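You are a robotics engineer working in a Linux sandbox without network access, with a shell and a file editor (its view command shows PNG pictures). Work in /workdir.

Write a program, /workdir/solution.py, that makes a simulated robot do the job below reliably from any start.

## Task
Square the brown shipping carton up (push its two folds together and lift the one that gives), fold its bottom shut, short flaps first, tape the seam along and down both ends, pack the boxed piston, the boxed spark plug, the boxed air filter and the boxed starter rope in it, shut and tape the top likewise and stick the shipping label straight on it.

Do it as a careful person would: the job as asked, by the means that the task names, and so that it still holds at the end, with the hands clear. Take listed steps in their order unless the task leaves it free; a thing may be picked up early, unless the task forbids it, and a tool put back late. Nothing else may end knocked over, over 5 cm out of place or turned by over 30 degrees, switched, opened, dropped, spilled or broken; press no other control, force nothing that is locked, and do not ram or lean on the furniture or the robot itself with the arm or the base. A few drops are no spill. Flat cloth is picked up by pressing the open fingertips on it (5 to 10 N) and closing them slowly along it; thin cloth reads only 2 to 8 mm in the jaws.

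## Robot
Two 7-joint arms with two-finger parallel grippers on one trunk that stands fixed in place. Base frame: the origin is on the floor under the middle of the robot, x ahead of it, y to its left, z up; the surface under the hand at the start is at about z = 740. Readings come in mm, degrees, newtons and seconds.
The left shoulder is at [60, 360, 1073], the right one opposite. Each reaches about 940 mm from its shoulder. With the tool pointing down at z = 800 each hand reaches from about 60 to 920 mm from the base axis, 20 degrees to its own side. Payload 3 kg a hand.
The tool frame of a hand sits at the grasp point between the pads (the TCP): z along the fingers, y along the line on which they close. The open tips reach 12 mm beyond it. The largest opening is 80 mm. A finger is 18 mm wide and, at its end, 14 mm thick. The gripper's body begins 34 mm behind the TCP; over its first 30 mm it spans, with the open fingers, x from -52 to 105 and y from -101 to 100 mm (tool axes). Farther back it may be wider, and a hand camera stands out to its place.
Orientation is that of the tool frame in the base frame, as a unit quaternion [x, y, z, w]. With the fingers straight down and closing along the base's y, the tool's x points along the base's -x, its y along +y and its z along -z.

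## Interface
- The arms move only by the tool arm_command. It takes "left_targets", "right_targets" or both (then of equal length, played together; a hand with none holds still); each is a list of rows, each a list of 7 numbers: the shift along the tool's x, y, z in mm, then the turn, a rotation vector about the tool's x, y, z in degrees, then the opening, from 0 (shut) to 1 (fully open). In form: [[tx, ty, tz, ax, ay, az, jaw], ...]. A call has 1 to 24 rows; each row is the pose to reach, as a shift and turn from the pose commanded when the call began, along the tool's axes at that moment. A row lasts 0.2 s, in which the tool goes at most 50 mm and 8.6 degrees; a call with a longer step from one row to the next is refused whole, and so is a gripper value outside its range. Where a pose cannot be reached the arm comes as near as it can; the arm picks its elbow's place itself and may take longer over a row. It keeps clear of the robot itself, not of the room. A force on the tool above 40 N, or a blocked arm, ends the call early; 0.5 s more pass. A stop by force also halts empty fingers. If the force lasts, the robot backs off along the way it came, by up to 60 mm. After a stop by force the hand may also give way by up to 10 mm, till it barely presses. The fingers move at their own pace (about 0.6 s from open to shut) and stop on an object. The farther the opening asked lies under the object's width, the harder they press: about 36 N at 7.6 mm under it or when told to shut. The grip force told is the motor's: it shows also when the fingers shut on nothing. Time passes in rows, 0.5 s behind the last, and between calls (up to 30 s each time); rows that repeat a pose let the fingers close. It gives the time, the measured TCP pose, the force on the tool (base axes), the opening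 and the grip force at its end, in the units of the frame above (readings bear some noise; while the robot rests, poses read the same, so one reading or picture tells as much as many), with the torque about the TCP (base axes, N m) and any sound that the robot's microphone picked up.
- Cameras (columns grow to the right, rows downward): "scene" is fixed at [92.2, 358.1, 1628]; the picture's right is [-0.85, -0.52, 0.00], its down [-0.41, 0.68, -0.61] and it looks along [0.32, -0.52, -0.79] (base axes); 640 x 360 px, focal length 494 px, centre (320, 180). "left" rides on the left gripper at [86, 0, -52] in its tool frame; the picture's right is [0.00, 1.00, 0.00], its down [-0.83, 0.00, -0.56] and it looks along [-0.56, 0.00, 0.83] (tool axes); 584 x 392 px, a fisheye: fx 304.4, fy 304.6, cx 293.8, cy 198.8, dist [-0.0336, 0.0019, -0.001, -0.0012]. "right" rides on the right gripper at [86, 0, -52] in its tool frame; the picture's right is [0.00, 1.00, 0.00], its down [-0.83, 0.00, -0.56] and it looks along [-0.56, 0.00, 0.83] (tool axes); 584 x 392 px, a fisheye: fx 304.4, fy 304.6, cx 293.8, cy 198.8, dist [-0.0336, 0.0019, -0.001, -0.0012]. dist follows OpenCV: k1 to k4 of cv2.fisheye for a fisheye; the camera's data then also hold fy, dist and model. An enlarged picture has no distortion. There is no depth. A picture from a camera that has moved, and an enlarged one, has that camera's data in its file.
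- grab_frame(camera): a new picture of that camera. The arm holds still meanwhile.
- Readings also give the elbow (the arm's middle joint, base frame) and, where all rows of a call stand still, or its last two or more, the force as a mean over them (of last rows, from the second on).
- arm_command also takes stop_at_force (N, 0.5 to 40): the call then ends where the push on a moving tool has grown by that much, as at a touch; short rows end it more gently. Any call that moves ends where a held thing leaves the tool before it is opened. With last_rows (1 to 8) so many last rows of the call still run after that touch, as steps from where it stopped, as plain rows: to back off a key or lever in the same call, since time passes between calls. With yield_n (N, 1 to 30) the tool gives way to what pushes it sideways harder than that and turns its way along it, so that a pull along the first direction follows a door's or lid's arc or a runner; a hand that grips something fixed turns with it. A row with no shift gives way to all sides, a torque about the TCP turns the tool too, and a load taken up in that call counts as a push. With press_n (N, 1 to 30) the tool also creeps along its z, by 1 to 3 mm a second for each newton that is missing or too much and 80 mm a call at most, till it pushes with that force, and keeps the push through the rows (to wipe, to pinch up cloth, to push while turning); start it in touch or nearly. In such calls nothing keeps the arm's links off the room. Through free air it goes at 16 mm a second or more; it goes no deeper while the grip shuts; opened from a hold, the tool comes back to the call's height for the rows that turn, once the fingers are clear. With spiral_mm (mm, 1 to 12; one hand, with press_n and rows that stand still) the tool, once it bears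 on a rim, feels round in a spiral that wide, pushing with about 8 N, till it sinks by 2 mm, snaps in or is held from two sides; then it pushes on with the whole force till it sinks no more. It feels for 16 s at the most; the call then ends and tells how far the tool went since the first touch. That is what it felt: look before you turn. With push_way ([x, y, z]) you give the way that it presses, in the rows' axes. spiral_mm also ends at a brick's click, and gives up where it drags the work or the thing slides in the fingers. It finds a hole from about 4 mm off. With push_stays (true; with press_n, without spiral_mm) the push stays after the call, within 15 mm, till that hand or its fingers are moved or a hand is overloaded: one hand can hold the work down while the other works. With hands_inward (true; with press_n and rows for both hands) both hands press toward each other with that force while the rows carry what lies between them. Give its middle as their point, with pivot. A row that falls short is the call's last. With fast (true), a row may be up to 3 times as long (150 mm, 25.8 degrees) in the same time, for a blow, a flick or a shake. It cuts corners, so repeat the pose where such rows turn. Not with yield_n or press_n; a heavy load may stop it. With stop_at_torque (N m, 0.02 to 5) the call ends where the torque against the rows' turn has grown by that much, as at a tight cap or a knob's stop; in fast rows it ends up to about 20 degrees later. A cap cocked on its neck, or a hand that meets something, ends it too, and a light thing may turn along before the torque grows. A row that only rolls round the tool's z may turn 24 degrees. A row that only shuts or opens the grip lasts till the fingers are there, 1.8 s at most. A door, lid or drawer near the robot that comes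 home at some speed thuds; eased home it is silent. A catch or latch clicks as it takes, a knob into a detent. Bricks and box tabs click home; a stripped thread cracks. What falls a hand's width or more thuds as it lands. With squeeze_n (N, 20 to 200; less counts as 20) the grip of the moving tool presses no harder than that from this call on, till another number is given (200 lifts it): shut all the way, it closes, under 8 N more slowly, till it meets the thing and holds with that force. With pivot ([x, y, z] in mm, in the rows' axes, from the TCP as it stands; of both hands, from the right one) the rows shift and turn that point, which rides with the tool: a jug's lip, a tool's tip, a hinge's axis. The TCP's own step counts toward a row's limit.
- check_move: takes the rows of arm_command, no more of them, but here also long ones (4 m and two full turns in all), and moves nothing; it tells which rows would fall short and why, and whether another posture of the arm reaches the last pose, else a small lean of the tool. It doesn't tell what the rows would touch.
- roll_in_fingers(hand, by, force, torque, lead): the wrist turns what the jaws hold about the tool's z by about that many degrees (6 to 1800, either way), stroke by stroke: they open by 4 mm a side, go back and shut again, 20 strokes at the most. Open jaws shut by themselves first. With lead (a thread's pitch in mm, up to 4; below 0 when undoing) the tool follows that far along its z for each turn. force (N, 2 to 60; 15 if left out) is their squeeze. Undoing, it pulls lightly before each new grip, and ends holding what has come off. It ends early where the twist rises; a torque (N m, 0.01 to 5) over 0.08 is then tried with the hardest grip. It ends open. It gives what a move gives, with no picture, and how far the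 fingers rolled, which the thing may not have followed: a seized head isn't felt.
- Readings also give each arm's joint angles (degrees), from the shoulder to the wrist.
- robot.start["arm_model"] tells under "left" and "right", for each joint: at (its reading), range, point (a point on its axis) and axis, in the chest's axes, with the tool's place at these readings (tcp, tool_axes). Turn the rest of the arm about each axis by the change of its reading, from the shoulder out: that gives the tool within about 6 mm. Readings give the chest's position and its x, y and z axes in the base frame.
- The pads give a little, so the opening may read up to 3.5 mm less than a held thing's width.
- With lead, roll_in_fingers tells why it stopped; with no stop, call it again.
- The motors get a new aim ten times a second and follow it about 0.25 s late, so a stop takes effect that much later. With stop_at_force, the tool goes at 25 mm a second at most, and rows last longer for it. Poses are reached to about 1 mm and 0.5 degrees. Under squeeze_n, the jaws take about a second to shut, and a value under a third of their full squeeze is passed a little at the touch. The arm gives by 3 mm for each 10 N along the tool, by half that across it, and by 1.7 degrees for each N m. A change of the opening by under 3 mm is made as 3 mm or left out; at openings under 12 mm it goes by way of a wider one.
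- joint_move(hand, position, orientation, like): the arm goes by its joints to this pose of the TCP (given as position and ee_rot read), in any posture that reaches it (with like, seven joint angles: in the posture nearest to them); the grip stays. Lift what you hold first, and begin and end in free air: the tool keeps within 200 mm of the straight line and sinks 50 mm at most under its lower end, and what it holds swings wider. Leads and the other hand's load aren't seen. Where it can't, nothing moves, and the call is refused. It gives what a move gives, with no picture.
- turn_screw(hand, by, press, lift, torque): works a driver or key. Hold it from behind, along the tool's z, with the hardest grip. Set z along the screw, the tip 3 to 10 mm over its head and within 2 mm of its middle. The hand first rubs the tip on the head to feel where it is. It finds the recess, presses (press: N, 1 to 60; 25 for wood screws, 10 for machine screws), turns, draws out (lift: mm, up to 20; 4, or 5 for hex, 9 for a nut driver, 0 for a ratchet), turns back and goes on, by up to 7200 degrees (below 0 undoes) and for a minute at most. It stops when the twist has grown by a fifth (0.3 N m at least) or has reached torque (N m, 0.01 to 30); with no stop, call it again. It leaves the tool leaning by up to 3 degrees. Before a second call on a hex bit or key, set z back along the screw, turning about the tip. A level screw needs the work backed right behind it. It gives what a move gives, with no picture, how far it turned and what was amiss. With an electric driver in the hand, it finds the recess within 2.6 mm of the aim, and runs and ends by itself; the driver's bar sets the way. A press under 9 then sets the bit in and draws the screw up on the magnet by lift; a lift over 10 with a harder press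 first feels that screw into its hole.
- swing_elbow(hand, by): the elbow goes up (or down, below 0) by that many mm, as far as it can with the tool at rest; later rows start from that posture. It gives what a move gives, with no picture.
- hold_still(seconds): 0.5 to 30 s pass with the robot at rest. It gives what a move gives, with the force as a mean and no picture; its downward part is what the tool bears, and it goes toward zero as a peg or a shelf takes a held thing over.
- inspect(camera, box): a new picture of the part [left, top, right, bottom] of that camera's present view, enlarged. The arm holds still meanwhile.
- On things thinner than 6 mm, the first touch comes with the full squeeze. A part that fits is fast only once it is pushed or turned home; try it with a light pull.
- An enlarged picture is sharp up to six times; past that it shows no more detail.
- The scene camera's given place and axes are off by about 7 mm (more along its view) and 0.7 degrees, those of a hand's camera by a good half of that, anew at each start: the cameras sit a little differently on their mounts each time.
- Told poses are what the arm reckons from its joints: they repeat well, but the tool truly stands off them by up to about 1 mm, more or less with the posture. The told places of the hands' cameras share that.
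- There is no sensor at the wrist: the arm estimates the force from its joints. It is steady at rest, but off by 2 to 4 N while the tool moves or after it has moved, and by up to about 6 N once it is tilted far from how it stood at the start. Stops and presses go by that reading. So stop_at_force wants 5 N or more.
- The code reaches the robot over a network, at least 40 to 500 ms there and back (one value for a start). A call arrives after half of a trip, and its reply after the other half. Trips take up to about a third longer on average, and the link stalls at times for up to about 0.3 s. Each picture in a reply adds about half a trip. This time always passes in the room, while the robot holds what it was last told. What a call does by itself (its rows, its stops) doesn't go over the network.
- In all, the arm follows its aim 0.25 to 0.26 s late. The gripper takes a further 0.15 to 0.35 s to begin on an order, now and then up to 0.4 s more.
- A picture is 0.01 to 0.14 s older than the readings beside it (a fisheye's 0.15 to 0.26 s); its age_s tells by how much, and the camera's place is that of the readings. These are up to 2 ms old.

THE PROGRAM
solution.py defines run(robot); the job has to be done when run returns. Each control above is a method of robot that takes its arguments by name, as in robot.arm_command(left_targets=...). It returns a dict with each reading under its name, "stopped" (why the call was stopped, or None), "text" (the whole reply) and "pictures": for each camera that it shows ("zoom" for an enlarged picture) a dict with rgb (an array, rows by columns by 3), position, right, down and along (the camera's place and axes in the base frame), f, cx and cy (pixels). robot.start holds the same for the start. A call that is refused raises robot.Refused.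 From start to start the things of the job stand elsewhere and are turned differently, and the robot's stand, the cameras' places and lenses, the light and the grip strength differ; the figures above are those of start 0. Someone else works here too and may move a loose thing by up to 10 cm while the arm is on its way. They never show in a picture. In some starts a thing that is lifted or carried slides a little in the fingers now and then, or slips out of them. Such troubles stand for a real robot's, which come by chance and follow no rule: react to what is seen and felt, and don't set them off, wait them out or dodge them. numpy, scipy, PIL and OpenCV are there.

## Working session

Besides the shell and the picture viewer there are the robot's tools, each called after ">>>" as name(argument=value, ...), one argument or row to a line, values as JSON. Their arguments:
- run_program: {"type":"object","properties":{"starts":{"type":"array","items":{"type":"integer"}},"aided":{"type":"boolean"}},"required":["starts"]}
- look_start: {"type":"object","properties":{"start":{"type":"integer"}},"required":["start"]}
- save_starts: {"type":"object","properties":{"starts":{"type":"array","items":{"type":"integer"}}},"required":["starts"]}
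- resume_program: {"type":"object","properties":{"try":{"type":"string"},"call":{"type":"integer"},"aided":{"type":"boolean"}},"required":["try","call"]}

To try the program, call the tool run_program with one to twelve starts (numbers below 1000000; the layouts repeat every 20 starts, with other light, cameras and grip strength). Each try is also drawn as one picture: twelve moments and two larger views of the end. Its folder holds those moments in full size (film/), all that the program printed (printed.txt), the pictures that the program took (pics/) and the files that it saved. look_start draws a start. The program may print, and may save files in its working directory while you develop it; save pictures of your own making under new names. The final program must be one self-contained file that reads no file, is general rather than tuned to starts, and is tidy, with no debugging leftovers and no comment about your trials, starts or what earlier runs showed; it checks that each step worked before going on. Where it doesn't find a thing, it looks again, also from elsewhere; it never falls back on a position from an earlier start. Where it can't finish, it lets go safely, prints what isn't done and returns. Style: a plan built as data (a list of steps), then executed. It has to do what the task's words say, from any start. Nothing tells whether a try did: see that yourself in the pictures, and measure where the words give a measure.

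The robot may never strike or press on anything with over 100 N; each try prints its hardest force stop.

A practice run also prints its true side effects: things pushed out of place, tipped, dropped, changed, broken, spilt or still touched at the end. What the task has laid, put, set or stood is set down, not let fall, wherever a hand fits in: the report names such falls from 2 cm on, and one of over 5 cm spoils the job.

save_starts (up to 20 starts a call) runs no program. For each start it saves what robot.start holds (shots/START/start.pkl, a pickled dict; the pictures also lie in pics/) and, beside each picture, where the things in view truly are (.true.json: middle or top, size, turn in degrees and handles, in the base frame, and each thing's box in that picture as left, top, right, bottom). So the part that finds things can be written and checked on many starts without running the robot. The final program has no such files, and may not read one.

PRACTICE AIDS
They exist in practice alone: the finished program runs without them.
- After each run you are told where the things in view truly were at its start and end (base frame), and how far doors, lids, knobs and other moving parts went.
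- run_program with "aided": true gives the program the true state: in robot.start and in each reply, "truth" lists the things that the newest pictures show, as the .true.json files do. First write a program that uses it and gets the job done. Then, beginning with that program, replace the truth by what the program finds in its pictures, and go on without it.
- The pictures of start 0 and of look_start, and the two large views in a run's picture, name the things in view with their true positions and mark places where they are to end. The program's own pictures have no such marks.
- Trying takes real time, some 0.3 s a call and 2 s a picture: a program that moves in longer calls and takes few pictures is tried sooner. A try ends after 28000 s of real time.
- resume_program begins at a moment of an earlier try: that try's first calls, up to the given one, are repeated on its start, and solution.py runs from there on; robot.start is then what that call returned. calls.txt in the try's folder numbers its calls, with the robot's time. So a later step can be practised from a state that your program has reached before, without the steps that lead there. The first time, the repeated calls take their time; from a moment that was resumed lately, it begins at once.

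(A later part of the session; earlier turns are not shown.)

```bash
cd /workdir && cat src/core.py
```

```text
"""Erects a shipping carton, packs it, tapes it shut and labels it. Lengths in mm, angles in degrees."""
from collections import namedtuple
from copy import copy
from functools import partial
from itertools import combinations, product, zip_longest

import cv2
import numpy as np
from scipy.optimize import differential_evolution, least_squares
from scipy.spatial.distance import cdist
from scipy.spatial.transform import Rotation

# ---------------------------------------------------------------- geometry

X, Y, Z = np.eye(3)
SIDES = ('left', 'right')
TABLE = 740.0
TIP, TIP_X, TIP_Y = 12.4, 8.7, 13.5     # a fingertip's reach past the TCP, half width and thickness


class Trouble(Exception):
    """Something did not go as planned."""


def require(condition, complaint):
    if not condition:
        raise Trouble(complaint)


def vec(*values):
    return np.array(values, float)


def unit(v):
    return v / np.linalg.norm(v)


def sin(angle):
    return np.sin(np.radians(angle))


def cos(angle):
    return np.cos(np.radians(angle))


def heading(yaw):
    return vec(cos(yaw), sin(yaw), 0)


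def yaw_of(v):
    return np.degrees(np.arctan2(v[1], v[0]))


def wrap(angle, period=360):
    return (angle + period / 2) % period - period / 2


def level(p, z):
    return vec(p[0], p[1], z)


def turn(axis, angle):
    return Rotation.from_rotvec(unit(axis) * np.radians(angle)).as_matrix()


def tool_axes(along, camera):
    """Orientation with the fingers along one direction and the camera's side toward another."""
    z = unit(along)
    x = unit(camera - z * (camera @ z))
    return np.column_stack([x, np.cross(z, x), z])


class Pose(namedtuple('Pose', 'p R jaw')):
    """Place, orientation and opening of a hand."""

    def by(self, shift):
        return self._replace(p=self.p + shift)

    def at(self, z):
        return self._replace(p=level(self.p, z))

    def opened(self, jaw):
        return self._replace(jaw=jaw)

    def gap(self, other):
        return np.linalg.norm(other.p - self.p), np.degrees(Rotation.from_matrix(self.R.T @ other.R).magnitude())

    def toward(self, other, steps):
        twist = Rotation.from_matrix(self.R.T @ other.R).as_rotvec()
        return [Pose(self.p + k * (other.p - self.p), self.R @ Rotation.from_rotvec(k * twist).as_matrix(), other.jaw)
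                for k in np.arange(1, steps + 1) / steps]


class Thing(namedtuple('Thing', 'c yaw size lean', defaults=[0])):
    """A box: its middle, the heading of its length, its size, and how far it leans about that length."""

    @property
    def axes(self):
        return turn(Z, self.yaw) @ turn(X, self.lean)

    def part(self, offset, size):
        return Thing(self.c + self.axes @ offset, self.yaw, size)

    def points(self):
        return self.c + grid(*[(-side / 2, side / 2, int(side / 25 + 2)) for side in self.size]) @ self.axes.T

    def distances(self, points):
        """How far the points are from the box, below 0 for those inside."""
        beyond = abs((points - self.c) @ self.axes) - self.size / 2
        return np.linalg.norm(np.maximum(beyond, 0), axis=-1) + np.minimum(beyond.max(-1), 0)


def clearance(things, points):
    return min(thing.distances(points).min() for thing in things)


def grid(*spans):
    return np.stack(np.meshgrid(*[np.linspace(*span) for span in spans]), -1).reshape(-1, len(spans))


def hand_points(pose):
    """Points on the parts of a hand that come near things: fingers, body, the block and the camera."""
    fingers = [grid((-TIP_X, TIP_X, 3), (k * pose.jaw / 2, k * (pose.jaw / 2 + TIP_Y), 2), (-30, TIP, 4)) for k in (-1, 1)]
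    parts = [grid((-20, 20, 3), (-100, 100, 21), (-100, -35, 3)), grid((-52, -28, 2), (-16, 16, 3), (-82, -46, 2)),
             grid((78, 100, 2), (-13, 13, 2), (-48, -48, 1)), grid((115, 115, 1), (-13, 13, 2), (-90, -64, 2))]
    return pose.p + np.vstack(fingers + parts) @ pose.R.T


def steps_between(a, b, mm, degrees):
    length, angle = a.gap(b)
    return int(np.ceil(max(1, length / mm, angle / degrees)))


def on_wall(point, normal, back, tilt, jaw):
    """Both fingertips set edge-on against a wall, the hand coming from `back` and leaning off the wall by tilt.

    Past 90 degrees the tips rock over onto their other edge.
    """
    R = tool_axes(-back * cos(tilt) - normal * sin(tilt), normal * cos(tilt) - back * sin(tilt))
    rocked = 2 * TIP_X * (tilt > 90)
    return Pose(point - rocked * back - R @ vec(rocked - TIP_X, 0, TIP), R, jaw)


# ---------------------------------------------------------------- the things of the job

LENGTH, WIDTH, WALL, FLAP, BOARD = 240.0, 170.0, 102.0, 85.0, 3.5       # the carton, between its hinges
ON_FLAPS, UPRIGHT = TABLE + FLAP + WALL / 2, TABLE + 1 + WALL / 2       # heights of its walls' middle
BOXES = {'piston': (vec(52, 52, 56), 353, .08), 'spark plug': (vec(86, 26, 26), 281, .25),      # size, hue, least strength of that hue
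         'air filter': (vec(80, 54, 34), 135, .12), 'starter rope': (vec(75, 50, 30), 214, .08)}
LABEL, FEEDER, LEAFLET = vec(76, 114, 0), vec(120, 118, 75), vec(420, 4, 296)
HUB, ROLLER, HANDLE_WIDTH = vec(73, 28.5, 0), vec(177, -32, 0), 21.0      # of the tape gun, from the place where it is gripped


class Carton(namedtuple('Carton', 'c yaw skew flaps', defaults=[0, ()])):
    """The middle of the carton's walls, the heading of its length (toward the right hand), how far it is out of square,
    and the angles of those upper flaps that have been folded: right short, left short, near long, far long."""

    @property
    def along(self):
        return heading(self.yaw)

    @property
    def across(self):
        return heading(self.yaw + 90)

    @property
    def top(self):
        return self.c + (WALL / 2 + BOARD) * Z

    @property
    def box(self):
        """The room that it takes with its flaps standing."""
        return Thing(level(self.c, TABLE + (WALL + FLAP) / 2), self.yaw, vec(LENGTH + 2 * BOARD, WIDTH + 2 * BOARD, WALL + FLAP))

    def outward(self, point):
        """The way off the end wall for a point beyond it, else nothing."""
        along = (point - self.c) @ self.along
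        return self.along * np.sign(along) * (abs(along) > LENGTH / 2)


# ---------------------------------------------------------------- arms

HIGH = 1130.0                           # a hand at this height clears all that is on the table
LEFT_BOUND = 520.0                      # the room's wall may stand this near
SHOULDER = {'left': vec(60, 360, 1073), 'right': vec(60, -360, 1073)}
PARKED = {'left': Pose(vec(430, 300, HIGH), tool_axes(-Z, -X), 80), 'right': Pose(vec(430, -520, HIGH), tool_axes(-Z, -X), 80)}
HAND_RODS = [(vec(0, 0, -245), vec(0, 0, -125), 50, 3), (vec(0, -72, -68), vec(0, 72, -68), 34, 4), (vec(-40, 0, -64), vec(96, 0, -64), 24, 3)]


def at_ease(side, point, z):
    """The nearest point at this height that the arm reaches with ease."""
    reach = level(point - SHOULDER[side], 0)
    return level(SHOULDER[side] + unit(reach) * np.clip(np.linalg.norm(reach), 380, 570 - .6 * max(0, z - 1150)), z)


class Arm:
    """Kinematics of one arm for many postures at once; foretells how it follows a path."""

    def __init__(self, start, side):
        model, chest = start['arm_model'][side], vec(*start['chest position'])
        self.at = vec(*model['at'])
        self.low, self.high = np.array(model['range'], float).T
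        self.points = np.array(model['point']) + chest
        self.axes = np.array([unit(vec(*axis)) for axis in model['axis']])
        self.tcp, self.R = vec(*model['tcp']) + chest, np.array(model['tool_axes']).T
        self.forearm = (self.points[4] - self.points[3]) @ self.axes[4]
        self.load = []                  # rods (from, to, radius, balls) of what the hand carries, in its frame
        self.obstacles = []             # tall things on the table

    def forward(self, Q):
        R, shift, points, axes = np.tile(np.eye(3), (len(Q), 1, 1)), 0, [], []
        for i in range(7):
            points.append(R @ self.points[i] + shift)
            axes.append(R @ self.axes[i])
            R = R @ Rotation.from_rotvec(np.radians(Q[:, i:i + 1] - self.at[i]) * self.axes[i]).as_matrix()
            shift = points[-1] - R @ self.points[i]
        return R @ self.tcp + shift, R @ self.R, np.stack(points, 1), np.stack(axes, 1)

    def pose(self, posture):
        p, R, *_ = self.forward(posture[None])
        return Pose(p[0], R[0], 0)

    def step(self, Q, pose, damping=1e-5):
        p, R, points, axes = self.forward(Q)
        error = np.c_[(pose.p - p) / 1000, Rotation.from_matrix(pose.R @ R.transpose(0, 2, 1)).as_rotvec()]
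        J = np.concatenate([np.cross(axes, p[:, None] - points) / 1000, axes], 2)
        change = np.degrees(J @ np.linalg.solve(J.transpose(0, 2, 1) @ J + damping * np.eye(6), error[..., None]))[..., 0]
        size = abs(change).max(1)
        return Q + change * np.minimum(1, 25 / (size + 1e-9))[:, None], size

    def balls(self, Q):
        """The links and the load as balls: (posture, ball, [x, y, z, radius])."""
        p, R, points, axes = self.forward(Q)
        rods = [(points[:, 1], points[:, 2], 68, 5), (points[:, 3] - 40 * axes[:, 3], points[:, 3] + 40 * axes[:, 3], 60, 2),
                (points[:, 4] - self.forearm * axes[:, 4], points[:, 4], 60, 7),
                (points[:, 4] - 45 * axes[:, 5], points[:, 4] + 45 * axes[:, 5], 55, 2)]
        rods += [(p + R @ a, p + R @ b, radius, n) for a, b, radius, n in HAND_RODS + self.load]
        return np.stack([np.c_[a + k * (b - a), np.full(len(Q), radius)] for a, b, radius, n in rods for k in np.linspace(0, 1, n)], 1)

    def room(self, balls):
        """Margin to the room's wall and the obstacles."""
        centres, radii = balls[..., :3], balls[..., 3]
        return np.min([LEFT_BOUND - centres[..., 1] - radii] + [thing.distances(centres) - radii + 16 for thing in self.obstacles], (0, 2)) / 2

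    def comfort(self, Q, other):
        """Margin to joint ends, a tight elbow, wrist singularity, table, mast, room and the other arm's balls."""
        balls = self.balls(Q)
        centres, radii = balls[..., :3], balls[0, :, 3]
        elbow, wrist = centres[:, 5:7].mean(1), centres[:, 14:16]
        folded = self.high[3] + 11 * np.minimum(0, sin(Q[:, 4])) * abs(sin(Q[:, 2]))
        margins = [np.minimum(Q - self.low, self.high - Q).min(1), 1.5 * (folded - Q[:, 3]), Q[:, 5] - 3, (elbow[:, 2] - 1020) / 4,
                   (wrist[..., 2].min(1) - 820) / 2, (np.hypot(centres[..., 0], centres[..., 1]) - radii - 60).min(1) / 3, self.room(balls)]
        if other is not None:
            apart = cdist(centres.reshape(-1, 3), other[:, :3]).reshape(len(Q), len(radii), -1) - radii[:, None] - other[:, 3]
            margins.append(apart.min((1, 2)) / 2)
        return np.min(margins, 0)

    def follow(self, Q, path, others):
        """Postures at the path's poses, with the least and the mean comfort on the way."""
        trace, margins = [Q], [self.comfort(Q, others[0])]
        for a, b, before, after in zip(path, path[1:], others, others[1:]):
            n = steps_between(a, b, 25, 6)
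            for k, pose in enumerate(a.toward(b, n), 1):
                Q, size = self.step(Q, pose)
                Q, rest = self.step(Q, pose)
                other = None if before is None or after is None else before + (after - before) * k / n
                margins.append(np.min([self.comfort(Q, other), 45 - 1.2 * size, 40 - 10 * rest], 0))
            trace.append(Q)
        return np.stack(trace, 1), np.min(margins, 0), np.mean(margins, 0)

    def best_posture(self, path, now, others=None, like=None):
        """The best way to follow the path, as postures at its poses, and the least comfort on it."""
        Q = np.random.default_rng(0).uniform([-70, -20, -70, 70, -130, 10, -190], [70, 50, 70, 160, 130, 150, 100], (120, 7))
        if like is not None:
            Q[::2, :3] += like[:3]
        for i in range(30):
            Q, size = self.step(Q, path[0], 1e-2 if i < 15 else 1e-5)
            Q = np.clip(Q, self.low, self.high)
        Q = Q[size < .1]
        if not len(Q):
            return None, -99
        traces, least, mean = self.follow(Q, path, others or [None] * len(path))
        least = np.min([least] + [self.room(self.balls(now + k * (Q - now))) for k in (.2, .4, .6, .8)], 0)
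        far = abs(Q[:, 2]) + abs(Q - now).max(1) if like is None else 2 * abs(Q - like).sum(1)
        best = np.argmax(np.minimum(least, 22) + .05 * mean - .015 * far)
        return traces[best], least[best]


class Hands:
    """Moves the hands along poses given in the base frame."""

    def __init__(self, robot):
        self.robot, self.reply, self.heard = robot, robot.start, []
        self.arms = {side: Arm(robot.start, side) for side in SIDES}
        self.aim = {side: self.pose(side) for side in SIDES}

    def pose(self, side):
        R = Rotation.from_quat(self.reply[side + '_ee_rot']).as_matrix()
        return Pose(vec(*self.reply[side + '_position']), R, self.reply[side + '_gripper_width'])

    def force(self, side):
        return vec(*self.reply[side + '_wrist_force'])

    def wrench(self, side):
        return np.array([self.reply[side + '_wrist_force'], self.reply[side + '_torque']])

    def joints(self, side):
        return vec(*self.reply[side + '_joint angles'])

    def hears(self, sound):
        return any(sound in line for line in self.heard)

    def adopt(self, side):
        self.aim[side] = self.pose(side).opened(self.aim[side].jaw)

    def trim(self, *sides):
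        """In free air: takes up the small drift between where the hands were sent and where they are."""
        for side in sides:
            self.aim[side] = self.aim[side]._replace(p=self.pose(side).p)

    def move(self, speed=45, spin=8, touch=None, loose=False, **paths):
        """Plays the hands' paths together, at most `speed` mm and `spin` degrees a row.

        With `touch` (N) the move ends at a contact and tells so. With `loose` it goes on where
        something leaves the fingers. Any other stop is Trouble.
        """
        sides = list(paths)
        rows, last = [], [self.aim[side] for side in sides]
        for poses in zip(*paths.values()):
            n = max(steps_between(a, b, speed, spin) for a, b in zip(last, poses))
            rows += zip(*(a.toward(b, n) for a, b in zip(last, poses)))
            last = poses
        while rows:
            starts = [self.aim[side] for side in sides]
            n = next((i for i, row in enumerate(rows[:24]) if any(a.gap(b)[1] > 150 for a, b in zip(starts, row))), 24)
            call, rows = rows[:n], rows[n:]
            args = {'stop_at_force': touch} if touch else {}
            for side, start, poses in zip(sides, starts, zip(*call)):
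                args[side + '_targets'] = [np.r_[start.R.T @ (q.p - start.p), Rotation.from_matrix(start.R.T @ q.R).as_rotvec(degrees=True),
                                                 np.clip(q.jaw / 80, 0, 1)].tolist() for q in poses]
                self.aim[side] = poses[-1]
            self.reply = self.robot.arm_command(**args)
            self.heard += [line for line in self.reply['text'].splitlines() if 'heard' in line]
            why = self.reply['stopped'] or ('out of reach' if 'out of reach' in self.reply['text'] else None)
            if why:
                for side in sides:
                    self.adopt(side)
                if touch and 'as much as was asked' in why:
                    return True
                if not (loose and 'left the tool' in why):
                    raise Trouble(why)
                rest = [call[-1]] + rows
                return self.move(speed, spin, touch, loose, **dict(zip(sides, zip(*rest))))
        return False

    def go(self, side, *path, **options):
        return self.move(**{side: path}, **options)

    def both(self, *pairs, **options):
        return self.move(**dict(zip(SIDES, zip(*pairs))), **options)

    def shift(self, side, by, **options):
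        return self.go(side, self.aim[side].by(by), **options)

    def set_jaw(self, side, jaw, rows=4):
        self.go(side, *[self.aim[side].opened(jaw)] * rows, loose=True)

    def swing(self, side, pose, posture):
        """Goes to the pose by the joints; tells whether the arm found a way."""
        try:
            self.reply = self.robot.joint_move(hand=side, position=pose.p.tolist(), like=posture.tolist(),
                                               orientation=Rotation.from_matrix(pose.R).as_quat().tolist())
        except self.robot.Refused:
            return False
        self.aim[side] = pose.opened(self.aim[side].jaw)
        if self.reply['stopped']:
            self.adopt(side)
            raise Trouble(self.reply['stopped'])
        return True

    def detour(self, side, path, postures, others):
        """Reaches the first of the postures where the arm finds no way by itself: along its joints' line, or by way of its parking place."""
        arm, start, now = self.arms[side], self.aim[side], self.joints(side)
        vias = [arm.pose(now + k * (postures[0] - now)) for k in (.25, .5, .75)]
        vias = [via.at(max(via.p[2], min(start.p[2], path[0].p[2]))).opened(start.jaw) for via in vias]
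        traces, least, _ = arm.follow(now[None], [start, *vias, *path], others[:1] * 3 + others)
        if least[0] > 3:
            self.go(side, *vias, speed=30)
            return traces[0, 4:]
        require(self.swing(side, PARKED[side].at(max(HIGH, path[0].p[2])), arm.at) and self.swing(side, path[0], postures[0]),
                f'the {side} arm finds no way there')
        return postures

    def ready(self, side, path, partner=None, like=None):
        """Brings a raised hand to the path's first pose, in a posture from which the arm can follow the rest.

        `partner` gives the other arm's postures along the path, if that moves too; `like` is a posture to keep near.
        Returns this arm's postures along the path.
        """
        other = SIDES[side == 'left']
        arm, now = self.arms[side], self.joints(side)
        standing = self.arms[other].balls(self.joints(other)[None])[0]
        others = [standing] * len(path) if partner is None else list(self.arms[other].balls(partner))
        traces, least, _ = arm.follow(now[None], [self.aim[side], *path], [standing, *others])
        trace, direct = traces[0, 1:], least[0]
        if direct < 14 or like is not None:
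            better, margin = arm.best_posture(path, now, others, now if arm.load else like)
            if max(direct, margin) < 0:
                raise Trouble(f'the {side} arm has no posture for this')
            if margin > (direct + 3 if like is None else 3):
                if self.swing(side, path[0], better[0]):
                    trace = better
                elif direct < 3:
                    trace = self.detour(side, path, better, [standing, *others])
        if abs(self.aim[side].jaw - path[0].jaw) > 1 or max(self.aim[side].gap(path[0])) > 2:
            self.go(side, path[0])
        return trace
```

```bash
cd /workdir && cat src/view.py
```

```text
# ---------------------------------------------------------------- pictures

SHARP, SOFT, WIDE = range(3)           # how far an edge's trace is spread
CAMERA_AT = vec(86, 0, -52)
CAMERA_AXES = np.column_stack([Y, vec(-.827, 0, -.562), vec(-.562, 0, .827)])


def looking(eye, target, down):
    """The hand's pose that puts its camera at eye, looking at target."""
    z = unit(target - eye)
    y = unit(down - z * (down @ z))
    R = np.column_stack([np.cross(y, z), y, z]) @ CAMERA_AXES.T
    return Pose(eye - R @ CAMERA_AT, R, 80)


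def blurred(image, sigma):
    return cv2.GaussianBlur(image, (0, 0), sigma, borderType=cv2.BORDER_CONSTANT)


def sample(image, u, v):
    values = cv2.remap(image, u.reshape(-1, u.shape[-1]), v.reshape(-1, v.shape[-1]), cv2.INTER_LINEAR)
    return values.reshape(u.shape + image.shape[2:])


def floor_plan(x, y, z, step):
    """Points of a level plane as an image: rows along x, columns along y."""
    return np.dstack(np.broadcast_arrays(np.arange(*x, step)[:, None], np.arange(*y, step), z))


class View:
    """A hand camera's picture. `mount` is a small turn that corrects the camera's told axes.

    `tone` holds brightness, redness and blueness against the table's wood; `edges` the edges' strength and direction.
    """

    def __init__(self, picture, mount, jaw=80):
        self.picture, self.p = picture, vec(*picture['position'])
        self.R = self.axes(mount)
        red, green, blue = np.moveaxis(np.log(picture['rgb'].astype(np.float32) + 12), 2, 0)
        self.colour = np.dstack([(red + green + blue) / 3, red - green, blue - green])
        gap = max(0, 1.4 * jaw - 22)
        half = np.array([(228, 4), (284, 100), (284, 320), (221, 320), (gap + 76, 260), (gap, 260), (gap, 362)])
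        clear_of_fingers = np.vstack([half, half[::-1] * (-1, 1)]) + (picture['cx'], 0)
        self.usable = cv2.fillPoly(np.zeros_like(red), [np.int32(clear_of_fingers)], 1)
        tone = blurred(self.colour, 1)
        wood = tone[(self.usable > 0) & (tone[..., 0] > 4.4) & (abs(tone[..., 2] + .35) < .25)]
        require(len(wood), 'a camera does not show the table')
        wood = wood[abs(wood[:, 2] - np.percentile(wood[:, 2], 35, method='nearest')) < .08]
        self.tone = tone - np.median(wood[wood[:, 1] <= np.percentile(wood[:, 1], 40)], 0)
        smooth = blurred(self.colour * np.float32([1, 3, 1.5]), 1.2)
        du, dv = (cv2.Sobel(smooth, -1, *order, scale=1 / 8) for order in ((1, 0), (0, 1)))
        steep = np.sqrt((du * du + dv * dv).sum(2))
        edges = np.dstack([(du * du - dv * dv).sum(2), 2 * (du * dv).sum(2)]) * (self.usable / (steep + 1e-6) / (steep + .04))[..., None]
        self.edges = [blurred(edges, .8), blurred(edges, 2.7), blurred(edges, 1.5) + blurred(edges, 5)]

    def axes(self, mount):
        told = np.column_stack([self.picture[name] for name in ('right', 'down', 'along')])
        return told @ Rotation.from_rotvec(mount, degrees=True).as_matrix()

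    def from_nearer(self, by):
        """The same picture, taken as if the camera sat that much farther ahead on its mount."""
        view = copy(self)
        view.p = self.p + by * self.R[:, 2]
        return view

    def pixels(self, points):
        picture = self.picture
        x, y, z = np.moveaxis(np.float32((points - self.p) @ self.R), -1, 0)
        r = np.hypot(x, y) + 1e-6
        angle = np.arctan2(r, z)
        k = angle / r * np.polyval(np.float32([*picture['dist'][::-1], 1]), angle * angle)
        return np.float32(picture['cx'] + picture['f'] * k * x), np.float32(picture['cy'] + picture['fy'] * k * y)

    def at(self, image, points):
        return sample(image, *self.pixels(points))

    def support(self, points, steps, spread):
        """How clearly the picture has an edge at each point, running along its step."""
        (u, v), (u2, v2) = self.pixels(points), self.pixels(points + steps)
        du, dv = u2 - u, v2 - v
        edges = sample(self.edges[spread], u, v)
        return (edges[..., 0] * (dv * dv - du * du) - 2 * edges[..., 1] * du * dv) / (du * du + dv * dv + 1e-6)

    def sees(self, points, panels):
        """Whether the panels leave the points in sight, for each hypothesis."""
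        corner, a, b = np.moveaxis(np.float32(panels), 2, 0)
        normal = np.cross(a, b)
        into = np.linalg.inv(np.stack([a, b, normal / np.linalg.norm(normal, axis=-1, keepdims=True)], -1))
        eye = into @ (np.float32(self.p) - corner)[..., None]
        local = into @ np.float32(points).transpose(0, 2, 1)[:, None] - into @ corner[..., None]
        depth = local[:, :, 2]
        way = depth / (depth - eye[:, :, 2] + 1e-3)
        u, v = (local[:, :, k] + (eye[:, :, k] - local[:, :, k]) * way for k in (0, 1))
        return ~((depth * np.sign(eye[:, :, 2]) < -1.5) & (abs(u - .5) < .5) & (abs(v - .5) < .5)).any(1)


def calibrate(views):
    """The correction of a camera's mount that makes its rays to the same marks meet."""
    plan = floor_plan((150, 950), (views[0].p[1] - 400, views[0].p[1] + 400), TABLE + 20, 1.25)
    found, pairs = [], []
    for view in views:
        grey = np.clip(view.at(view.colour[..., 0], plan) * 110 - 380, 0, 255).astype(np.uint8)
        usable = cv2.erode(view.at(view.usable, plan).astype(np.uint8), np.ones((15, 15)))
        marks, looks = cv2.SIFT_create(1500, contrastThreshold=.01).detectAndCompute(grey, usable)
        if len(marks) < 20:
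            raise Trouble('a camera shows too little')
        found.append((view, plan[0, 0] + 1.25 * np.array([(mark.pt[1] - .25, mark.pt[0] - .25, 0) for mark in marks]), looks))
    for (view, spots, looks), (other, other_spots, other_looks) in combinations(found, 2):
        unlike = cdist(looks, other_looks) + 1e3 * (cdist(spots, other_spots) > 70)
        best, second = np.sort(unlike, 1)[:, :2].T
        sure = (best < .7 * second) & (best < 250)
        pairs.append(((view, spots[sure]), (other, other_spots[unlike.argmin(1)[sure]])))

    def misses(mount):
        gaps = [mount / .4]
        for pair in pairs:
            rays = [(spots - view.p) @ view.R @ view.axes(mount).T for view, spots in pair]
            slopes = [ray[:, :2] / ray[:, 2:] for ray in rays]
            hits = [view.p[:2] + slope * (TABLE + 20 - view.p[2]) for (view, _), slope in zip(pair, slopes)]
            gap, drift = hits[0] - hits[1], slopes[0] - slopes[1]
            height = -(gap * drift).sum(1, keepdims=True) / ((drift * drift).sum(1, keepdims=True) + .02 ** 2)
            gaps.append(np.c_[gap + height * drift, .02 * height].ravel())
        return np.concatenate(gaps)

    rough = least_squares(misses, np.zeros(3), loss='soft_l1', f_scale=.7).x
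    return least_squares(misses, rough, loss='cauchy', f_scale=.7).x


# ---------------------------------------------------------------- paints: how much a pixel looks like a material

def ramp(values, low, high):
    return np.clip((values - low) / (high - low), 0, 1)


def tint(view):
    """The colour as a complex number, 0 for white."""
    return view.tone[..., 1] + .11 + 1j * (view.tone[..., 2] - .255)


def hued(hue, least):
    def paint(view):
        colour = tint(view) * np.exp(-1j * np.radians(hue))
        return ramp(colour.real - 2.5 * abs(colour.imag), least, least + .12)
    return paint


def wooden(view):
    return ramp(view.tone[..., 0], -.5, -.3) * ramp(view.tone[..., 2], .16, .1)


def not_wooden(view):
    return ramp(np.hypot(view.tone[..., 1], view.tone[..., 2]), .1, .2)


def brown(view):
    return ramp(view.tone[..., 1], .025, .055) * ramp(view.tone[..., 2], .12, .06)


def white(view):
    return ramp(view.tone[..., 0], .15, .35) * ramp(abs(tint(view)), .16, .1)


def shaded(view):
    return ramp(view.tone[..., 0], -.28, -.38)


def grey(view):
    return ramp(view.tone[..., 0], -.35, -.2) * ramp(abs(tint(view)), .15, .1)


def dark(view):
    return ramp(view.tone[..., 0], -.1, -.3) * ramp(abs(tint(view) - .06j), .2, .13)


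def showing(views, paint):
    """A function that tells how strongly the views show this paint at given points."""
    images = [np.float32(np.dstack([paint(view) * view.usable, view.usable])) for view in views]

    def at(points):
        total = sum(view.at(image, points) for view, image in zip(views, images))
        return total[..., 0] / np.maximum(total[..., 1], 1)
    return at


def densest(views, region, z, *paints):
    """The point of a level region where these paints (paint, radius) gather most."""
    plan = floor_plan(*region, z, 4)
    heat = np.prod([blurred(showing(views, paint)(plan), radius / 4) for paint, radius in paints], 0)
    return plan.reshape(-1, 3)[heat.argmax()]


# ---------------------------------------------------------------- shapes
# A shape is an array (hypothesis, part, vector, xyz); its parts are panels [corner, side, side] or lines [start, step].

def placed(parts, x, y, yaw):
    flat = (parts[..., 0] + 1j * parts[..., 1]) * np.exp(1j * np.radians(yaw))[:, None, None]
    flat[:, :, 0] += (x + 1j * y)[:, None]
    return np.stack(np.broadcast_arrays(flat.real, flat.imag, parts[..., 2]), -1)


def borders(panels):
    corner, a, b = np.moveaxis(panels, 2, 0)
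    return np.stack([np.concatenate([corner, corner + b, corner, corner + a], 1), np.concatenate([a, a, b, b], 1)], 2)


def tube_shape(x, y, yaw, skew):
    """The carton lying on a long wall: square at a skew of 0, flat at -88."""
    rise = WIDTH * (cos(skew)[:, None] * Z - sin(skew)[:, None] * X)
    run = LENGTH * X + 0 * rise
    corner, panels = (TABLE + BOARD + 1) * Z - (run + rise * X) / 2, []
    for side, half in ((rise, WALL / 2 - 3), (run, WALL / 2), (-rise, WALL / 2 - 3)):
        way = side / np.linalg.norm(side, axis=1, keepdims=True)
        face = corner + BOARD * np.cross(way, Y)
        panels.append(np.broadcast_arrays(face - half * Y, side, 2 * half * Y))
        panels += [np.broadcast_arrays(face + 2 * way + k * half * Y, side - 4 * way, k * FLAP * Y) for k in (-1, 1)]
        corner = corner + side
    return placed(np.transpose(panels, (2, 0, 1, 3)), x, y, yaw)


def carton_shape(z, x, y, yaw, skew, *flaps):
    """The standing carton with its walls' middle at z; flaps for which no angle is given stand up."""
    across = cos(skew)[:, None] * Y - sin(skew)[:, None] * X
    along, panels = X + 0 * across, []
    walls = [(k * along, LENGTH, WIDTH * across, z + WALL / 2 - 4) for k in (1, -1)] + [(k * across, WIDTH, LENGTH * along, z + WALL / 2) for k in (-1, 1)]
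    for (outward, span, side, hinge), angle in zip_longest(walls, flaps):
        middle, top = outward * span / 2 + hinge * Z, FLAP if angle is None else 0
        panels.append(np.broadcast_arrays(middle + outward * BOARD / 2 - side * .505 + top * Z, side * 1.01, (TABLE + BOARD - hinge - top) * Z))
        if angle is not None:
            s, c = sin(angle + 0 * x)[:, None], cos(angle + 0 * x)[:, None]
            panels.append(np.broadcast_arrays(middle + (outward * c + Z * s) * BOARD * (1 + s) / 2 - side * .49, side * .98, FLAP * (Z * c - outward * s)))
    return placed(np.transpose(panels, (2, 0, 1, 3)), x, y, yaw)


def box_shape(box, x, y, yaw):
    """A box's top and sides; of a sheet only its face."""
    a, b, c = (turn(X, box.lean) * box.size).T
    top = box.c[2] * Z + (c - a - b) / 2
    panels = [[top, a, b], [top, a, -c], [top, b, -c], [top + b, a, -c], [top + a, b, -c]]
    return placed(np.array([part for part in panels if min(np.linalg.norm(part[1:], axis=1)) > 5][:5 if box.size.min() > 5 else 1]), x, y, yaw)


def gun_shape(lean, x, y, yaw):
    """The outline of the tape gun's handle, its rims and, if it is upside down, its plate; x and y give the place to grip."""
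    handle = borders(np.array([[[vec(-115, -HANDLE_WIDTH / 2, TABLE + 39), 128 * X, HANDLE_WIDTH * Y]]]))[0, [0, 1, 0, 1, 0, 1, 2, 3]]
    rims = [[level(HUB, TABLE + 55) + radius * heading(angle), radius * (heading(angle + 20) - heading(angle))]
            for radius in (37.5, 54.5) for angle in (range(20, 160, 20) if lean else range(0, 360, 20))]
    corners = [level(corner, TABLE + 55) for corner in ((150, 3), (107, 39), (0, 39), (0, -17), (148, -31))]
    plate = [[a, b - a] for a, b in zip(corners, corners[1:])] * 3 if lean else []
    return placed(np.array([*handle, *rims, *plate]) * (1, cos(lean), 1), x, y, yaw)


def edge_match(views, shape, spread):
    """How well the views bear out each hypothesis' edges."""
    solid, k = shape.shape[2] == 3, np.linspace(.1, .9, 5)
    starts, steps = np.moveaxis(borders(shape) if solid else shape, 2, 0)
    points = (starts[:, :, None] + steps[:, :, None] * k[:, None]).reshape(len(shape), -1, 3)
    total = seen = 0
    for view in views:
        weights = view.at(view.usable, points) * (view.sees(points, shape) if solid else 1)
        total += (view.support(points, np.repeat(steps, len(k), 1) / 50, spread) * weights).sum(1)
        seen += weights.sum(1)
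    return total / (seen + points.shape[1] / 10)


def paint_match(shown, panels):
    """How much of each hypothesis' panels has the paint that is shown."""
    corner, a, b = np.moveaxis(panels[:, :, :, None], 2, 0)
    u, v = grid((.12, .88, 3), (.12, .88, 3)).T[..., None]
    return shown((corner + u * a + v * b).reshape(len(panels), -1, 3)).mean(1)


def best_of(score, middle, span, trials, rounds):
    """The values within middle +- span that score best."""
    crowd = middle + span * np.random.default_rng(0).uniform(-1, 1, (trials // 100, 100, len(span)))
    scores = np.concatenate([score(*batch.T) for batch in crowd])
    crowd = np.vstack([middle, np.vstack(crowd)[np.argsort(-scores)[:12 * len(span)]]])
    return differential_evolution(lambda values: -score(*values), np.c_[middle - span, middle + span], init=crowd, maxiter=rounds, seed=0,
                                  strategy='randtobest1bin', recombination=.9, tol=1e-3, polish=False, vectorized=True, updating='deferred').x


Fit = namedtuple('Fit', 'score edges paint values')


def fit(views, shape, middle, span, paint=None, spread=SHARP):
    """The values (x, y, yaw, ...) within middle +- span for which the shape best matches the views."""
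    shown, span = paint and showing(views, paint), vec(*span)

    def painted(form):
        return paint_match(shown, form) if paint else np.ones(len(form))

    def score(spread, *values):
        form = shape(*values)
        return edge_match(views, form, spread) + painted(form) / 2

    rough = best_of(partial(score, WIDE), vec(*middle), span, 3000, 10 * len(span))
    fine = best_of(partial(score, spread), rough, np.minimum(span, 5), 200, 8 * len(span))
    form = shape(*fine[:, None])
    return Fit(score(spread, *fine[:, None])[0], edge_match(views, form, spread)[0], painted(form)[0], fine)
```

```bash
cd /workdir && cat src/find.py; cat src/dbg.py; cat tmp/mall.txt
```

```text
# ---------------------------------------------------------------- finding things
# A finder takes views, a guess and how far from it to search; it returns the thing, or None if it is not sure.

def around(guess, reach):
    return [(middle - reach, middle + reach) for middle in guess.c[:2]]


def moved_to(thing, values):
    return thing._replace(c=vec(*values[:2], thing.c[2]), yaw=values[2])


def find_tube(views, guess, reach):
    """The carton before it is stood up: flat, or raised and lying on a long wall."""
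    if reach > 60:
        guess = guess._replace(c=densest(views, around(guess, reach + 250), TABLE + 10, (brown, 90)))
    best = max(fit(views, tube_shape, [*guess.c[:2], guess.yaw, skew], [min(reach, 70)] * 2 + [reach / 3, span], brown)
               for skew, span in ((-88, .1), (-45, 23), (0, 22)))
    x, y, yaw, skew = best.values
    return Carton(vec(x, y, TABLE + BOARD + WIDTH / 2 * cos(skew)), yaw, skew) if best.edges > .2 and best.paint > .8 else None


def find_carton(views, guess, reach):
    """The standing carton; the last of the guess' folded flaps may be at any angle."""
    def attempt(middles, spans):
        return fit(views, partial(carton_shape, guess.c[2]), [*guess.c[:2], guess.yaw, 0, *middles], [reach, reach, 4 + reach / 5, 8, *spans], brown, SOFT)

    earlier = guess.flaps[:-1]
    options = [attempt(earlier, [12] * len(earlier))]
    if guess.flaps:
        options.append(attempt([*earlier, 62], [12] * len(earlier) + [52]))
    best = max(options)
    return moved_to(guess, best.values)._replace(skew=best.values[3], flaps=tuple(best.values[4:])) if best.edges > .2 and best.paint > .7 else None


def find_shut_carton(views, guess, reach):
    best = fit(views, lambda *values: carton_shape(guess.c[2], *values, 90, 90, 90, 90), [*guess.c[:2], guess.yaw, 0], [reach, reach, 4 + reach / 5, 5], brown, SOFT)
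    return moved_to(guess, best.values)._replace(skew=best.values[3]) if best.edges > .13 and best.paint > .7 else None


def find_folded_carton(views, guess, reach):
    """The carton with all upper flaps folded, whether the long ones have sprung back or not."""
    return find_carton(views, guess, reach) or find_shut_carton(views, guess, reach)


def find_standing_gun(views, guess, reach):
    """The roll of a tape gun that stands on its edge, turned the way the gun points."""
    region, orange = around(guess, reach + 100), hued(298, .6)
    handle, roll = densest(views, region, TABLE + 30, (hued(354, .2), 40)), densest(views, region, TABLE + 85, (orange, 25))
    solid = showing(views, orange)(roll + grid((-18, 18, 7), (-18, 18, 7), (0, 0, 1))).mean() > .7
    return Thing(roll, yaw_of(roll - handle), guess.size, 90) if solid and 100 < np.linalg.norm(roll - handle) < 180 else None


def find_gun(views, guess, reach):
    """The tape gun, lying on either side or standing on its edge."""
    hub = densest(views, around(guess, reach + 100), TABLE + 55, (hued(354, .2), 25), (hued(300, .3), 40))
    handle, red, options = grid((-107, 3, 12), (-4, 4, 2), (-16, -16, 1)), showing(views, hued(354, .2)), [guess]
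    for lean, offset in ((0, HUB), (180, HUB + 22 * Y)):
        guns = [Thing(hub - turn(Z, yaw) @ (offset * (1, cos(lean), 1)), yaw, guess.size, lean) for yaw in range(-180, 180, 4)]
        options.append(max(guns, key=lambda gun: red(gun.c + handle @ turn(Z, gun.yaw).T).mean()))
    fits = [(fit(views, partial(gun_shape, gun.lean), [*gun.c[:2], gun.yaw], [20, 20, 8]), gun) for gun in options]
    best, gun = max(fits, key=lambda found: found[0].edges)
    return Thing(vec(*best.values[:2], TABLE + 29), best.values[2], guess.size, gun.lean) if best.edges > .4 else find_standing_gun(views, guess, reach)


def find_box(name, views, guess, reach):
    """One of the boxed parts, lying on any of its faces."""
    size, *colour = BOXES[name]
    if reach < 60:
        options, span = [guess], [reach, reach, 15]
    else:
        middle = densest(views, around(guess, reach), TABLE + 30, (hued(*colour), 14))
        faces = {round(size[order[2]] / 10): size[order] for order in ([1, 2, 0], [0, 2, 1], [0, 1, 2])}
        options, span = [Thing(level(middle, TABLE + sides[2] / 2), 0, sides) for sides in faces.values()], [size.max() / 2 + 8] * 2 + [95]
    fits = [(fit(views, partial(box_shape, box), [*box.c[:2], box.yaw], span, not_wooden), box) for box in options]
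    best, box = max(fits, key=lambda found: found[0].edges + .06 * (found[1].size[2] == size[2]))
    return moved_to(box, best.values) if best.edges > .3 and best.paint > .45 else None


def find_label(views, guess, reach):
    """The label; found afresh, it lies on its feeder, which is toward its own y."""
    span = [reach, reach, 15]
    if reach > 60:
        guess, span = guess._replace(c=densest(views, around(guess, reach), guess.c[2], (white, 25), (dark, 35))), [45, 45, 95]
    best = fit(views, partial(box_shape, guess), [*guess.c[:2], guess.yaw], span, white)
    label = moved_to(guess, best.values)
    if reach > 60:
        rim = grid((-45, 45, 9), (64, 78, 3), (0, 0, 1))
        label = max(label, label._replace(yaw=label.yaw + 180), key=lambda way: showing(views, dark)(way.c + rim @ way.axes.T).mean())
    return label if best.edges > .4 and best.paint > .4 else None


def find_leaflet(views, guess, reach):
    best = fit(views, partial(box_shape, guess), [*guess.c[:2], guess.yaw], [reach / 2, reach, 25], grey)
    return moved_to(guess, best.values) if best.edges > .3 else None


def taped_share(view, start, run, across):
    """Along how much of a run there is a strip that is glossier than the card on both its sides, or of another tint."""
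    stations = start + np.linspace(0, 1, 12)[:, None, None] * run
    strip, *beside = (view.at(view.tone, stations + np.linspace(a, b, 5)[:, None] * across).mean(1) for a, b in ((-12, 12), (-56, -40), (40, 56)))
    contrast = np.linalg.norm(np.maximum(strip - np.array(beside), [0, -np.inf, -np.inf]) * [1, 2, 1], axis=-1).min(0)
    return (contrast > .09).mean()


def gapes(view, carton):
    """Whether the view goes down into the shade of an open carton, rather than onto shut flaps."""
    spots = level(carton.c, TABLE + WALL + FLAP) + grid((-105, 105, 15), (-70, 70, 11), (0, 0, 1)) @ turn(Z, carton.yaw).T
    return showing([view], shaded)(spots).mean() > .5


def shows_inside(view, carton, name):
    """Whether the view shows this box's colour in the open carton."""
    spots = carton.c + grid((-105, 105, 43), (-70, 70, 29), (0, 0, 1)) @ turn(Z, carton.yaw).T
    return showing([view], hued(*BOXES[name][1:]))(spots).mean() > .008


def find_table_edge(views):
    plan = floor_plan((120, 600), (-700, 400), TABLE, 2)
    wood = showing(views, wooden)(plan).mean(1)
    return plan[np.argmax(np.convolve(wood, [1, 1, 2, 3, 0, -3, -2, -1, -1], 'valid')) + 4, 0, 0]


class Eyes:
    """Takes pictures with the hands' cameras."""

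    def __init__(self, robot, hands):
        self.robot, self.hands = robot, hands
        self.mounts = {side: np.zeros(3) for side in SIDES}
        self.views = {}

    def view(self, side):
        """What the camera shows from where the hand is."""
        self.robot.hold_still(seconds=.5)
        picture = self.robot.grab_frame(camera=side)['pictures'][side]
        self.views[side] = View(picture, self.mounts[side], self.hands.pose(side).jaw)
        return self.views[side]

    def look(self, side, eye, target, down=X):
        self.hands.ready(side, [looking(eye, target, down)])
        return self.view(side)

    def scan(self, side):
        """Views of one hand's half of the table; the first two, turned against each other, show how the camera sits."""
        k = 1 if side == 'left' else -1
        middle, wide, outer = vec(500, k * 280, TABLE), vec(560, k * 200, TABLE), vec(660, 170, TABLE) if k > 0 else vec(560, -490, TABLE)
        views = [self.look(side, level(middle, HIGH), middle, heading(yaw)) for yaw in (70, -70)]
        views += [self.look(side, level(wide - 120 * X, 1260), wide), self.look(side, level(outer - 80 * X, HIGH), outer)]
        self.mounts[side] = calibrate(views)
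        self.hands.ready(side, [PARKED[side]])
        return [View(view.picture, self.mounts[side]) for view in views]

    def viewpoints(self, side, target, height):
        """Views of the target, one after the other: from above, then from elsewhere."""
        for offset in (vec(-50, 0, 0), vec(-90, 130, 0), vec(-90, -130, 0)):
            try:
                yield self.look(side, at_ease(side, target + offset, height), target)
            except Trouble as trouble:
                print(f'No view from there: {trouble}.')

    def find(self, name, side, finder, guess, reach=30, height=1220):
        """Looks for a thing where it is expected, then farther afield and from elsewhere."""
        views = []
        for view in self.viewpoints(side, guess.c, height):
            views.append(view)
            thing = finder([view], guess, reach)
            if not thing or abs(thing.c - guess.c)[:2].max() > .9 * reach:
                thing = finder(views[-2:], guess, max(reach, 150)) or thing
            if thing:
                return thing
        raise Trouble(f'the {name} is not to be seen')




# ================================================================ development only
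import sys, pickle, builtins, traceback, time, base64
from PIL import Image
np.set_printoptions(precision=1, suppress=True, linewidth=200)
_LOG = open('log.txt', 'w')
def log(*a): builtins.print(*a, file=_LOG, flush=True)
def print(*a): builtins.print(*a); log('PRINT', *a)
def truth(rep):
    t = rep.get('truth')
    if isinstance(t, dict): t = t['things']
    return {x['name']: x for x in t or []}
def angles(T):
    c = T.get('brown shipping carton')
    return (f"{c['centre']} {c['yaw']:.0f} {c['tilt']} " if c else '') + ' '.join(sorted(''.join(w[0] for w in n.split()[3:]).rstrip('f') + f"={t['now']:.0f}" for n, t in T.items() if 'now' in t and n.split()[3:] not in (['back', 'wall'],) and (abs(t['now']) > 3.5)))
def true_carton(T):
    g = lambda n, k='centre': vec(*T['brown shipping carton' + n][k]) if 'brown shipping carton' + n in T else None
    pairs = [(g(' left wall'), g(' right wall')), (g(''), g(' back wall'))]
    cs = [(a + b) / 2 for a, b in pairs if a is not None and b is not None]
    t = T.get('brown shipping carton')
    return (np.mean(cs, 0), t['yaw']) if cs and t else None
class Spy:
    def __init__(s, robot):
        s._r = robot; s.start = dict(robot.start); s.Refused = robot.Refused; s.n = 0; s.T = {}; s.where = {}; s.t = 0
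        if 'arm_model' not in s.start: s.start['arm_model'] = MODEL['arm_model']; s.start['chest position'] = MODEL['chest position']
    def __getattr__(s, k):
        f = getattr(s._r, k)
        def call(**kw):
            try: r = f(**kw)
            except s.Refused as e: log('   REFUSED', k, str(e)[:150]); raise
            s.n += 1; s.t = r.get('time', s.t)
            if k == 'grab_frame':
                s.T = truth(r)
                for n, t in s.T.items():
                    if 'centre' in t and (n == 'brown shipping carton' or 'carton' not in n):
                        if n in s.where and 'carton' not in n and np.linalg.norm(s.where[n] - t['centre']) > 12: log('   MOVED', n, s.where[n], t['centre'], t['yaw'], t.get('tilt'))
                        s.where[n] = vec(*t['centre'])
            if k == 'joint_move': log('   jm', kw['hand'], vec(*r[kw['hand'] + '_joint angles']).round())
            for l in r['text'].split('\n'):
                if l and (('heard' in l) or 'leant' in l or 'out of reach' in l): log(f'   > #{s.n}', l[:150])
            if r.get('stopped') and 'as much as' not in r['stopped']: log(f'   STOP #{s.n}', r['stopped'][:160])
            return r
        return call
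_move = Hands.move
def move(self, *a, **k):
    try: return _move(self, *a, **k)
    finally:
        f = sys._getframe(1)
        while f.f_code.co_name in ('go', 'both', 'shift', 'set_jaw', 'move'): f = f.f_back
        s = ''.join(f" | {side[0]} z{self.pose(side).p[2]:.0f} d{self.pose(side).p - self.aim[side].p} F{self.force(side)} w{self.pose(side).jaw}" + (f" g{self.reply[side + '_finger_force']:.0f} T{(self.wrench(side)[1] * 100).round()}" if self.aim[side].jaw == 0 else '') for side in SIDES if self.aim[side].p[2] < HIGH - 5 or self.aim[side].jaw == 0)
        s += ''.join(f" | q{side[0]} {self.joints(side).round().astype(int).tolist()}".replace(', ', ',') for side in SIDES if side in k)
        if s: log(f"  . #{self.robot.n} {f.f_code.co_name}+{f.f_lineno - f.f_code.co_firstlineno}{s}")
Hands.move = move
_fit, FITS = fit, []
def fit(*a):
    f = _fit(*a); FITS.append(f); return f
_view, NV = Eyes.view, [0]
def view(self, side):
    v = _view(self, side); NV[0] += 1; job = JOB[0]
    pickle.dump(dict(pic=v.picture, T=self.robot.T, mount=self.mounts[side], pose=tuple(self.hands.pose(side)), step=STEP[0], carton=job.carton and tuple(job.carton)), open(f'v{NV[0]:02d}.pkl', 'wb'))
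    return v
Eyes.view = view
def logged(name):
    f = globals()[name]
    def g(*a):
        t0 = time.process_time(); r = f(*a); T = JOB[0].hands.robot.T; err = ''
        key = {'find_gun': 'red tape gun', 'find_label': 'shipping label', 'find_box': 'boxed ' + str(a[0])}.get(name)
        if r and key in T:
            c = vec(*T[key]['centre']) + (turn(Z, T[key]['yaw']) @ vec(-37.1, -16.9 * cos(r.lean), 0) if name == 'find_gun' else 0); err = f"err {(r.c - c)[:2]} {wrap(r.yaw - T[key]['yaw'], 90):.1f}"
        if r and isinstance(r, Carton):
            t = true_carton(T); err = (f'err {(r.c - t[0])[:2]} {wrap(r.yaw - t[1], 90):.1f}' if t else '') + f' skew {r.skew:.0f} {vec(*r.flaps).round()} | {angles(T).split("]")[-1]}'
        log(f'   v{NV[0]:02d}', name[5:], *a[:name == 'find_box'], '/'.join(f'{x.edges:.2f},{x.paint:.2f}' for x in FITS).replace('0.', '.'), f'{r.c[:2]} {r.yaw:.1f}' if r else 'NONE', err, f'{time.process_time() - t0:.0f}s'); FITS.clear()
        return r
    globals()[name] = g
for _n in ('find_tube', 'find_carton', 'find_shut_carton', 'find_gun', 'find_box', 'find_label', 'find_leaflet'): logged(_n)
_tp = taped_share
def taped_share(*a): r = _tp(*a); log(f'   v{NV[0]:02d} taped', round(float(r), 2)); return r
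def after(name, side):
    f = getattr(Job, name)
    def g(self, *a): r = f(self, *a); shot(self, side, f'{name}{NV[0]}'); T = self.hands.robot.T.get('red tape gun'); p = self.hands.pose('right'); log('   gun in hand', T and ((vec(*T['centre']) - p.p) @ p.R @ GUN_GRIP.T, T['yaw'], T['tilt']), name == 'hold_shut' and [(n[22:], (np.array([self.carton.along, self.carton.across]) @ (vec(*t['centre']) - self.carton.top)).round().tolist()) for n, t in self.hands.robot.T.items() if 'centre' in t and n[22:] in ('left wall', 'right wall', 'front bottom flap')]); return r
    setattr(Job, name, g)
for _n in ('take_gun', 'hold_shut', 'roll_tape'): after(_n, 'right')
_succeeds = succeeds
def succeeds(job, name, deed):
    def traced(job):
        try: deed(job)
        except Trouble: log('   @', [f'{f.name}' for f in traceback.extract_tb(sys.exc_info()[2])][1:]); raise
    return _succeeds(job, name, traced)
JOB, STEP = [None], ['']
def plain(x):
    if isinstance(x, dict): return {k: plain(v) for k, v in x.items()}
    if isinstance(x, (Thing, Carton, Pose)): return (type(x).__name__, tuple(x))
    return x
def rich(x):
    if isinstance(x, dict): return {k: rich(v) for k, v in x.items()}
    if isinstance(x, tuple): return globals()[x[0]](*x[1])
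    return x
def shot(job, side, name):
    rep = job.hands.robot.grab_frame(camera=side); Image.fromarray(rep['pictures'][side]['rgb']).save(name + '.png')
    pickle.dump(dict(pic=rep['pictures'][side], T=truth(rep), mount=job.eyes.mounts.get(side), pose=side in SIDES and tuple(job.hands.pose(side)), carton=tuple(job.carton)), open(f'w_{name}.pkl', 'wb'))
def start_job(robot):
    job = JOB[0] = Job(Spy(robot))
    if STATE:
        st = rich(pickle.loads(base64.b64decode(STATE))); st.pop('rests', 0); job.eyes.mounts = st.pop('mounts'); job.hands.aim = st.pop('aim'); job.__dict__.update(st)
        for arm in job.hands.arms.values(): arm.obstacles = [job.things['leaflet']]
    return job
def run(robot):
    job = start_job(robot); t0 = time.time()
    for i, step in list(enumerate(PLAN))[FIRST:LAST]:
        STEP[0] = step.name; log(f'== {i} {step.name} [{job.hands.robot.t:.0f}s] #{job.hands.robot.n} real {time.time() - t0:.0f}')
        st = {k: v for k, v in job.__dict__.items() if k not in ('hands', 'eyes', 'sight')}
        pickle.dump((CALL0 + job.hands.robot.n, plain(dict(st, mounts=job.eyes.mounts, aim=job.hands.aim))), open(f's{i:02d}.pkl', 'wb'))
        try: ok = carry_out(job, step)
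        except Exception: log(traceback.format_exc()[-900:]); builtins.print('CRASH', step.name); return
        if not ok:
            print('GAVE UP', step.name)
            if step.vital or job.held: return
    log('== end', f'[{job.hands.robot.t:.0f}s] real {time.time() - t0:.0f}'); builtins.print('done')
```

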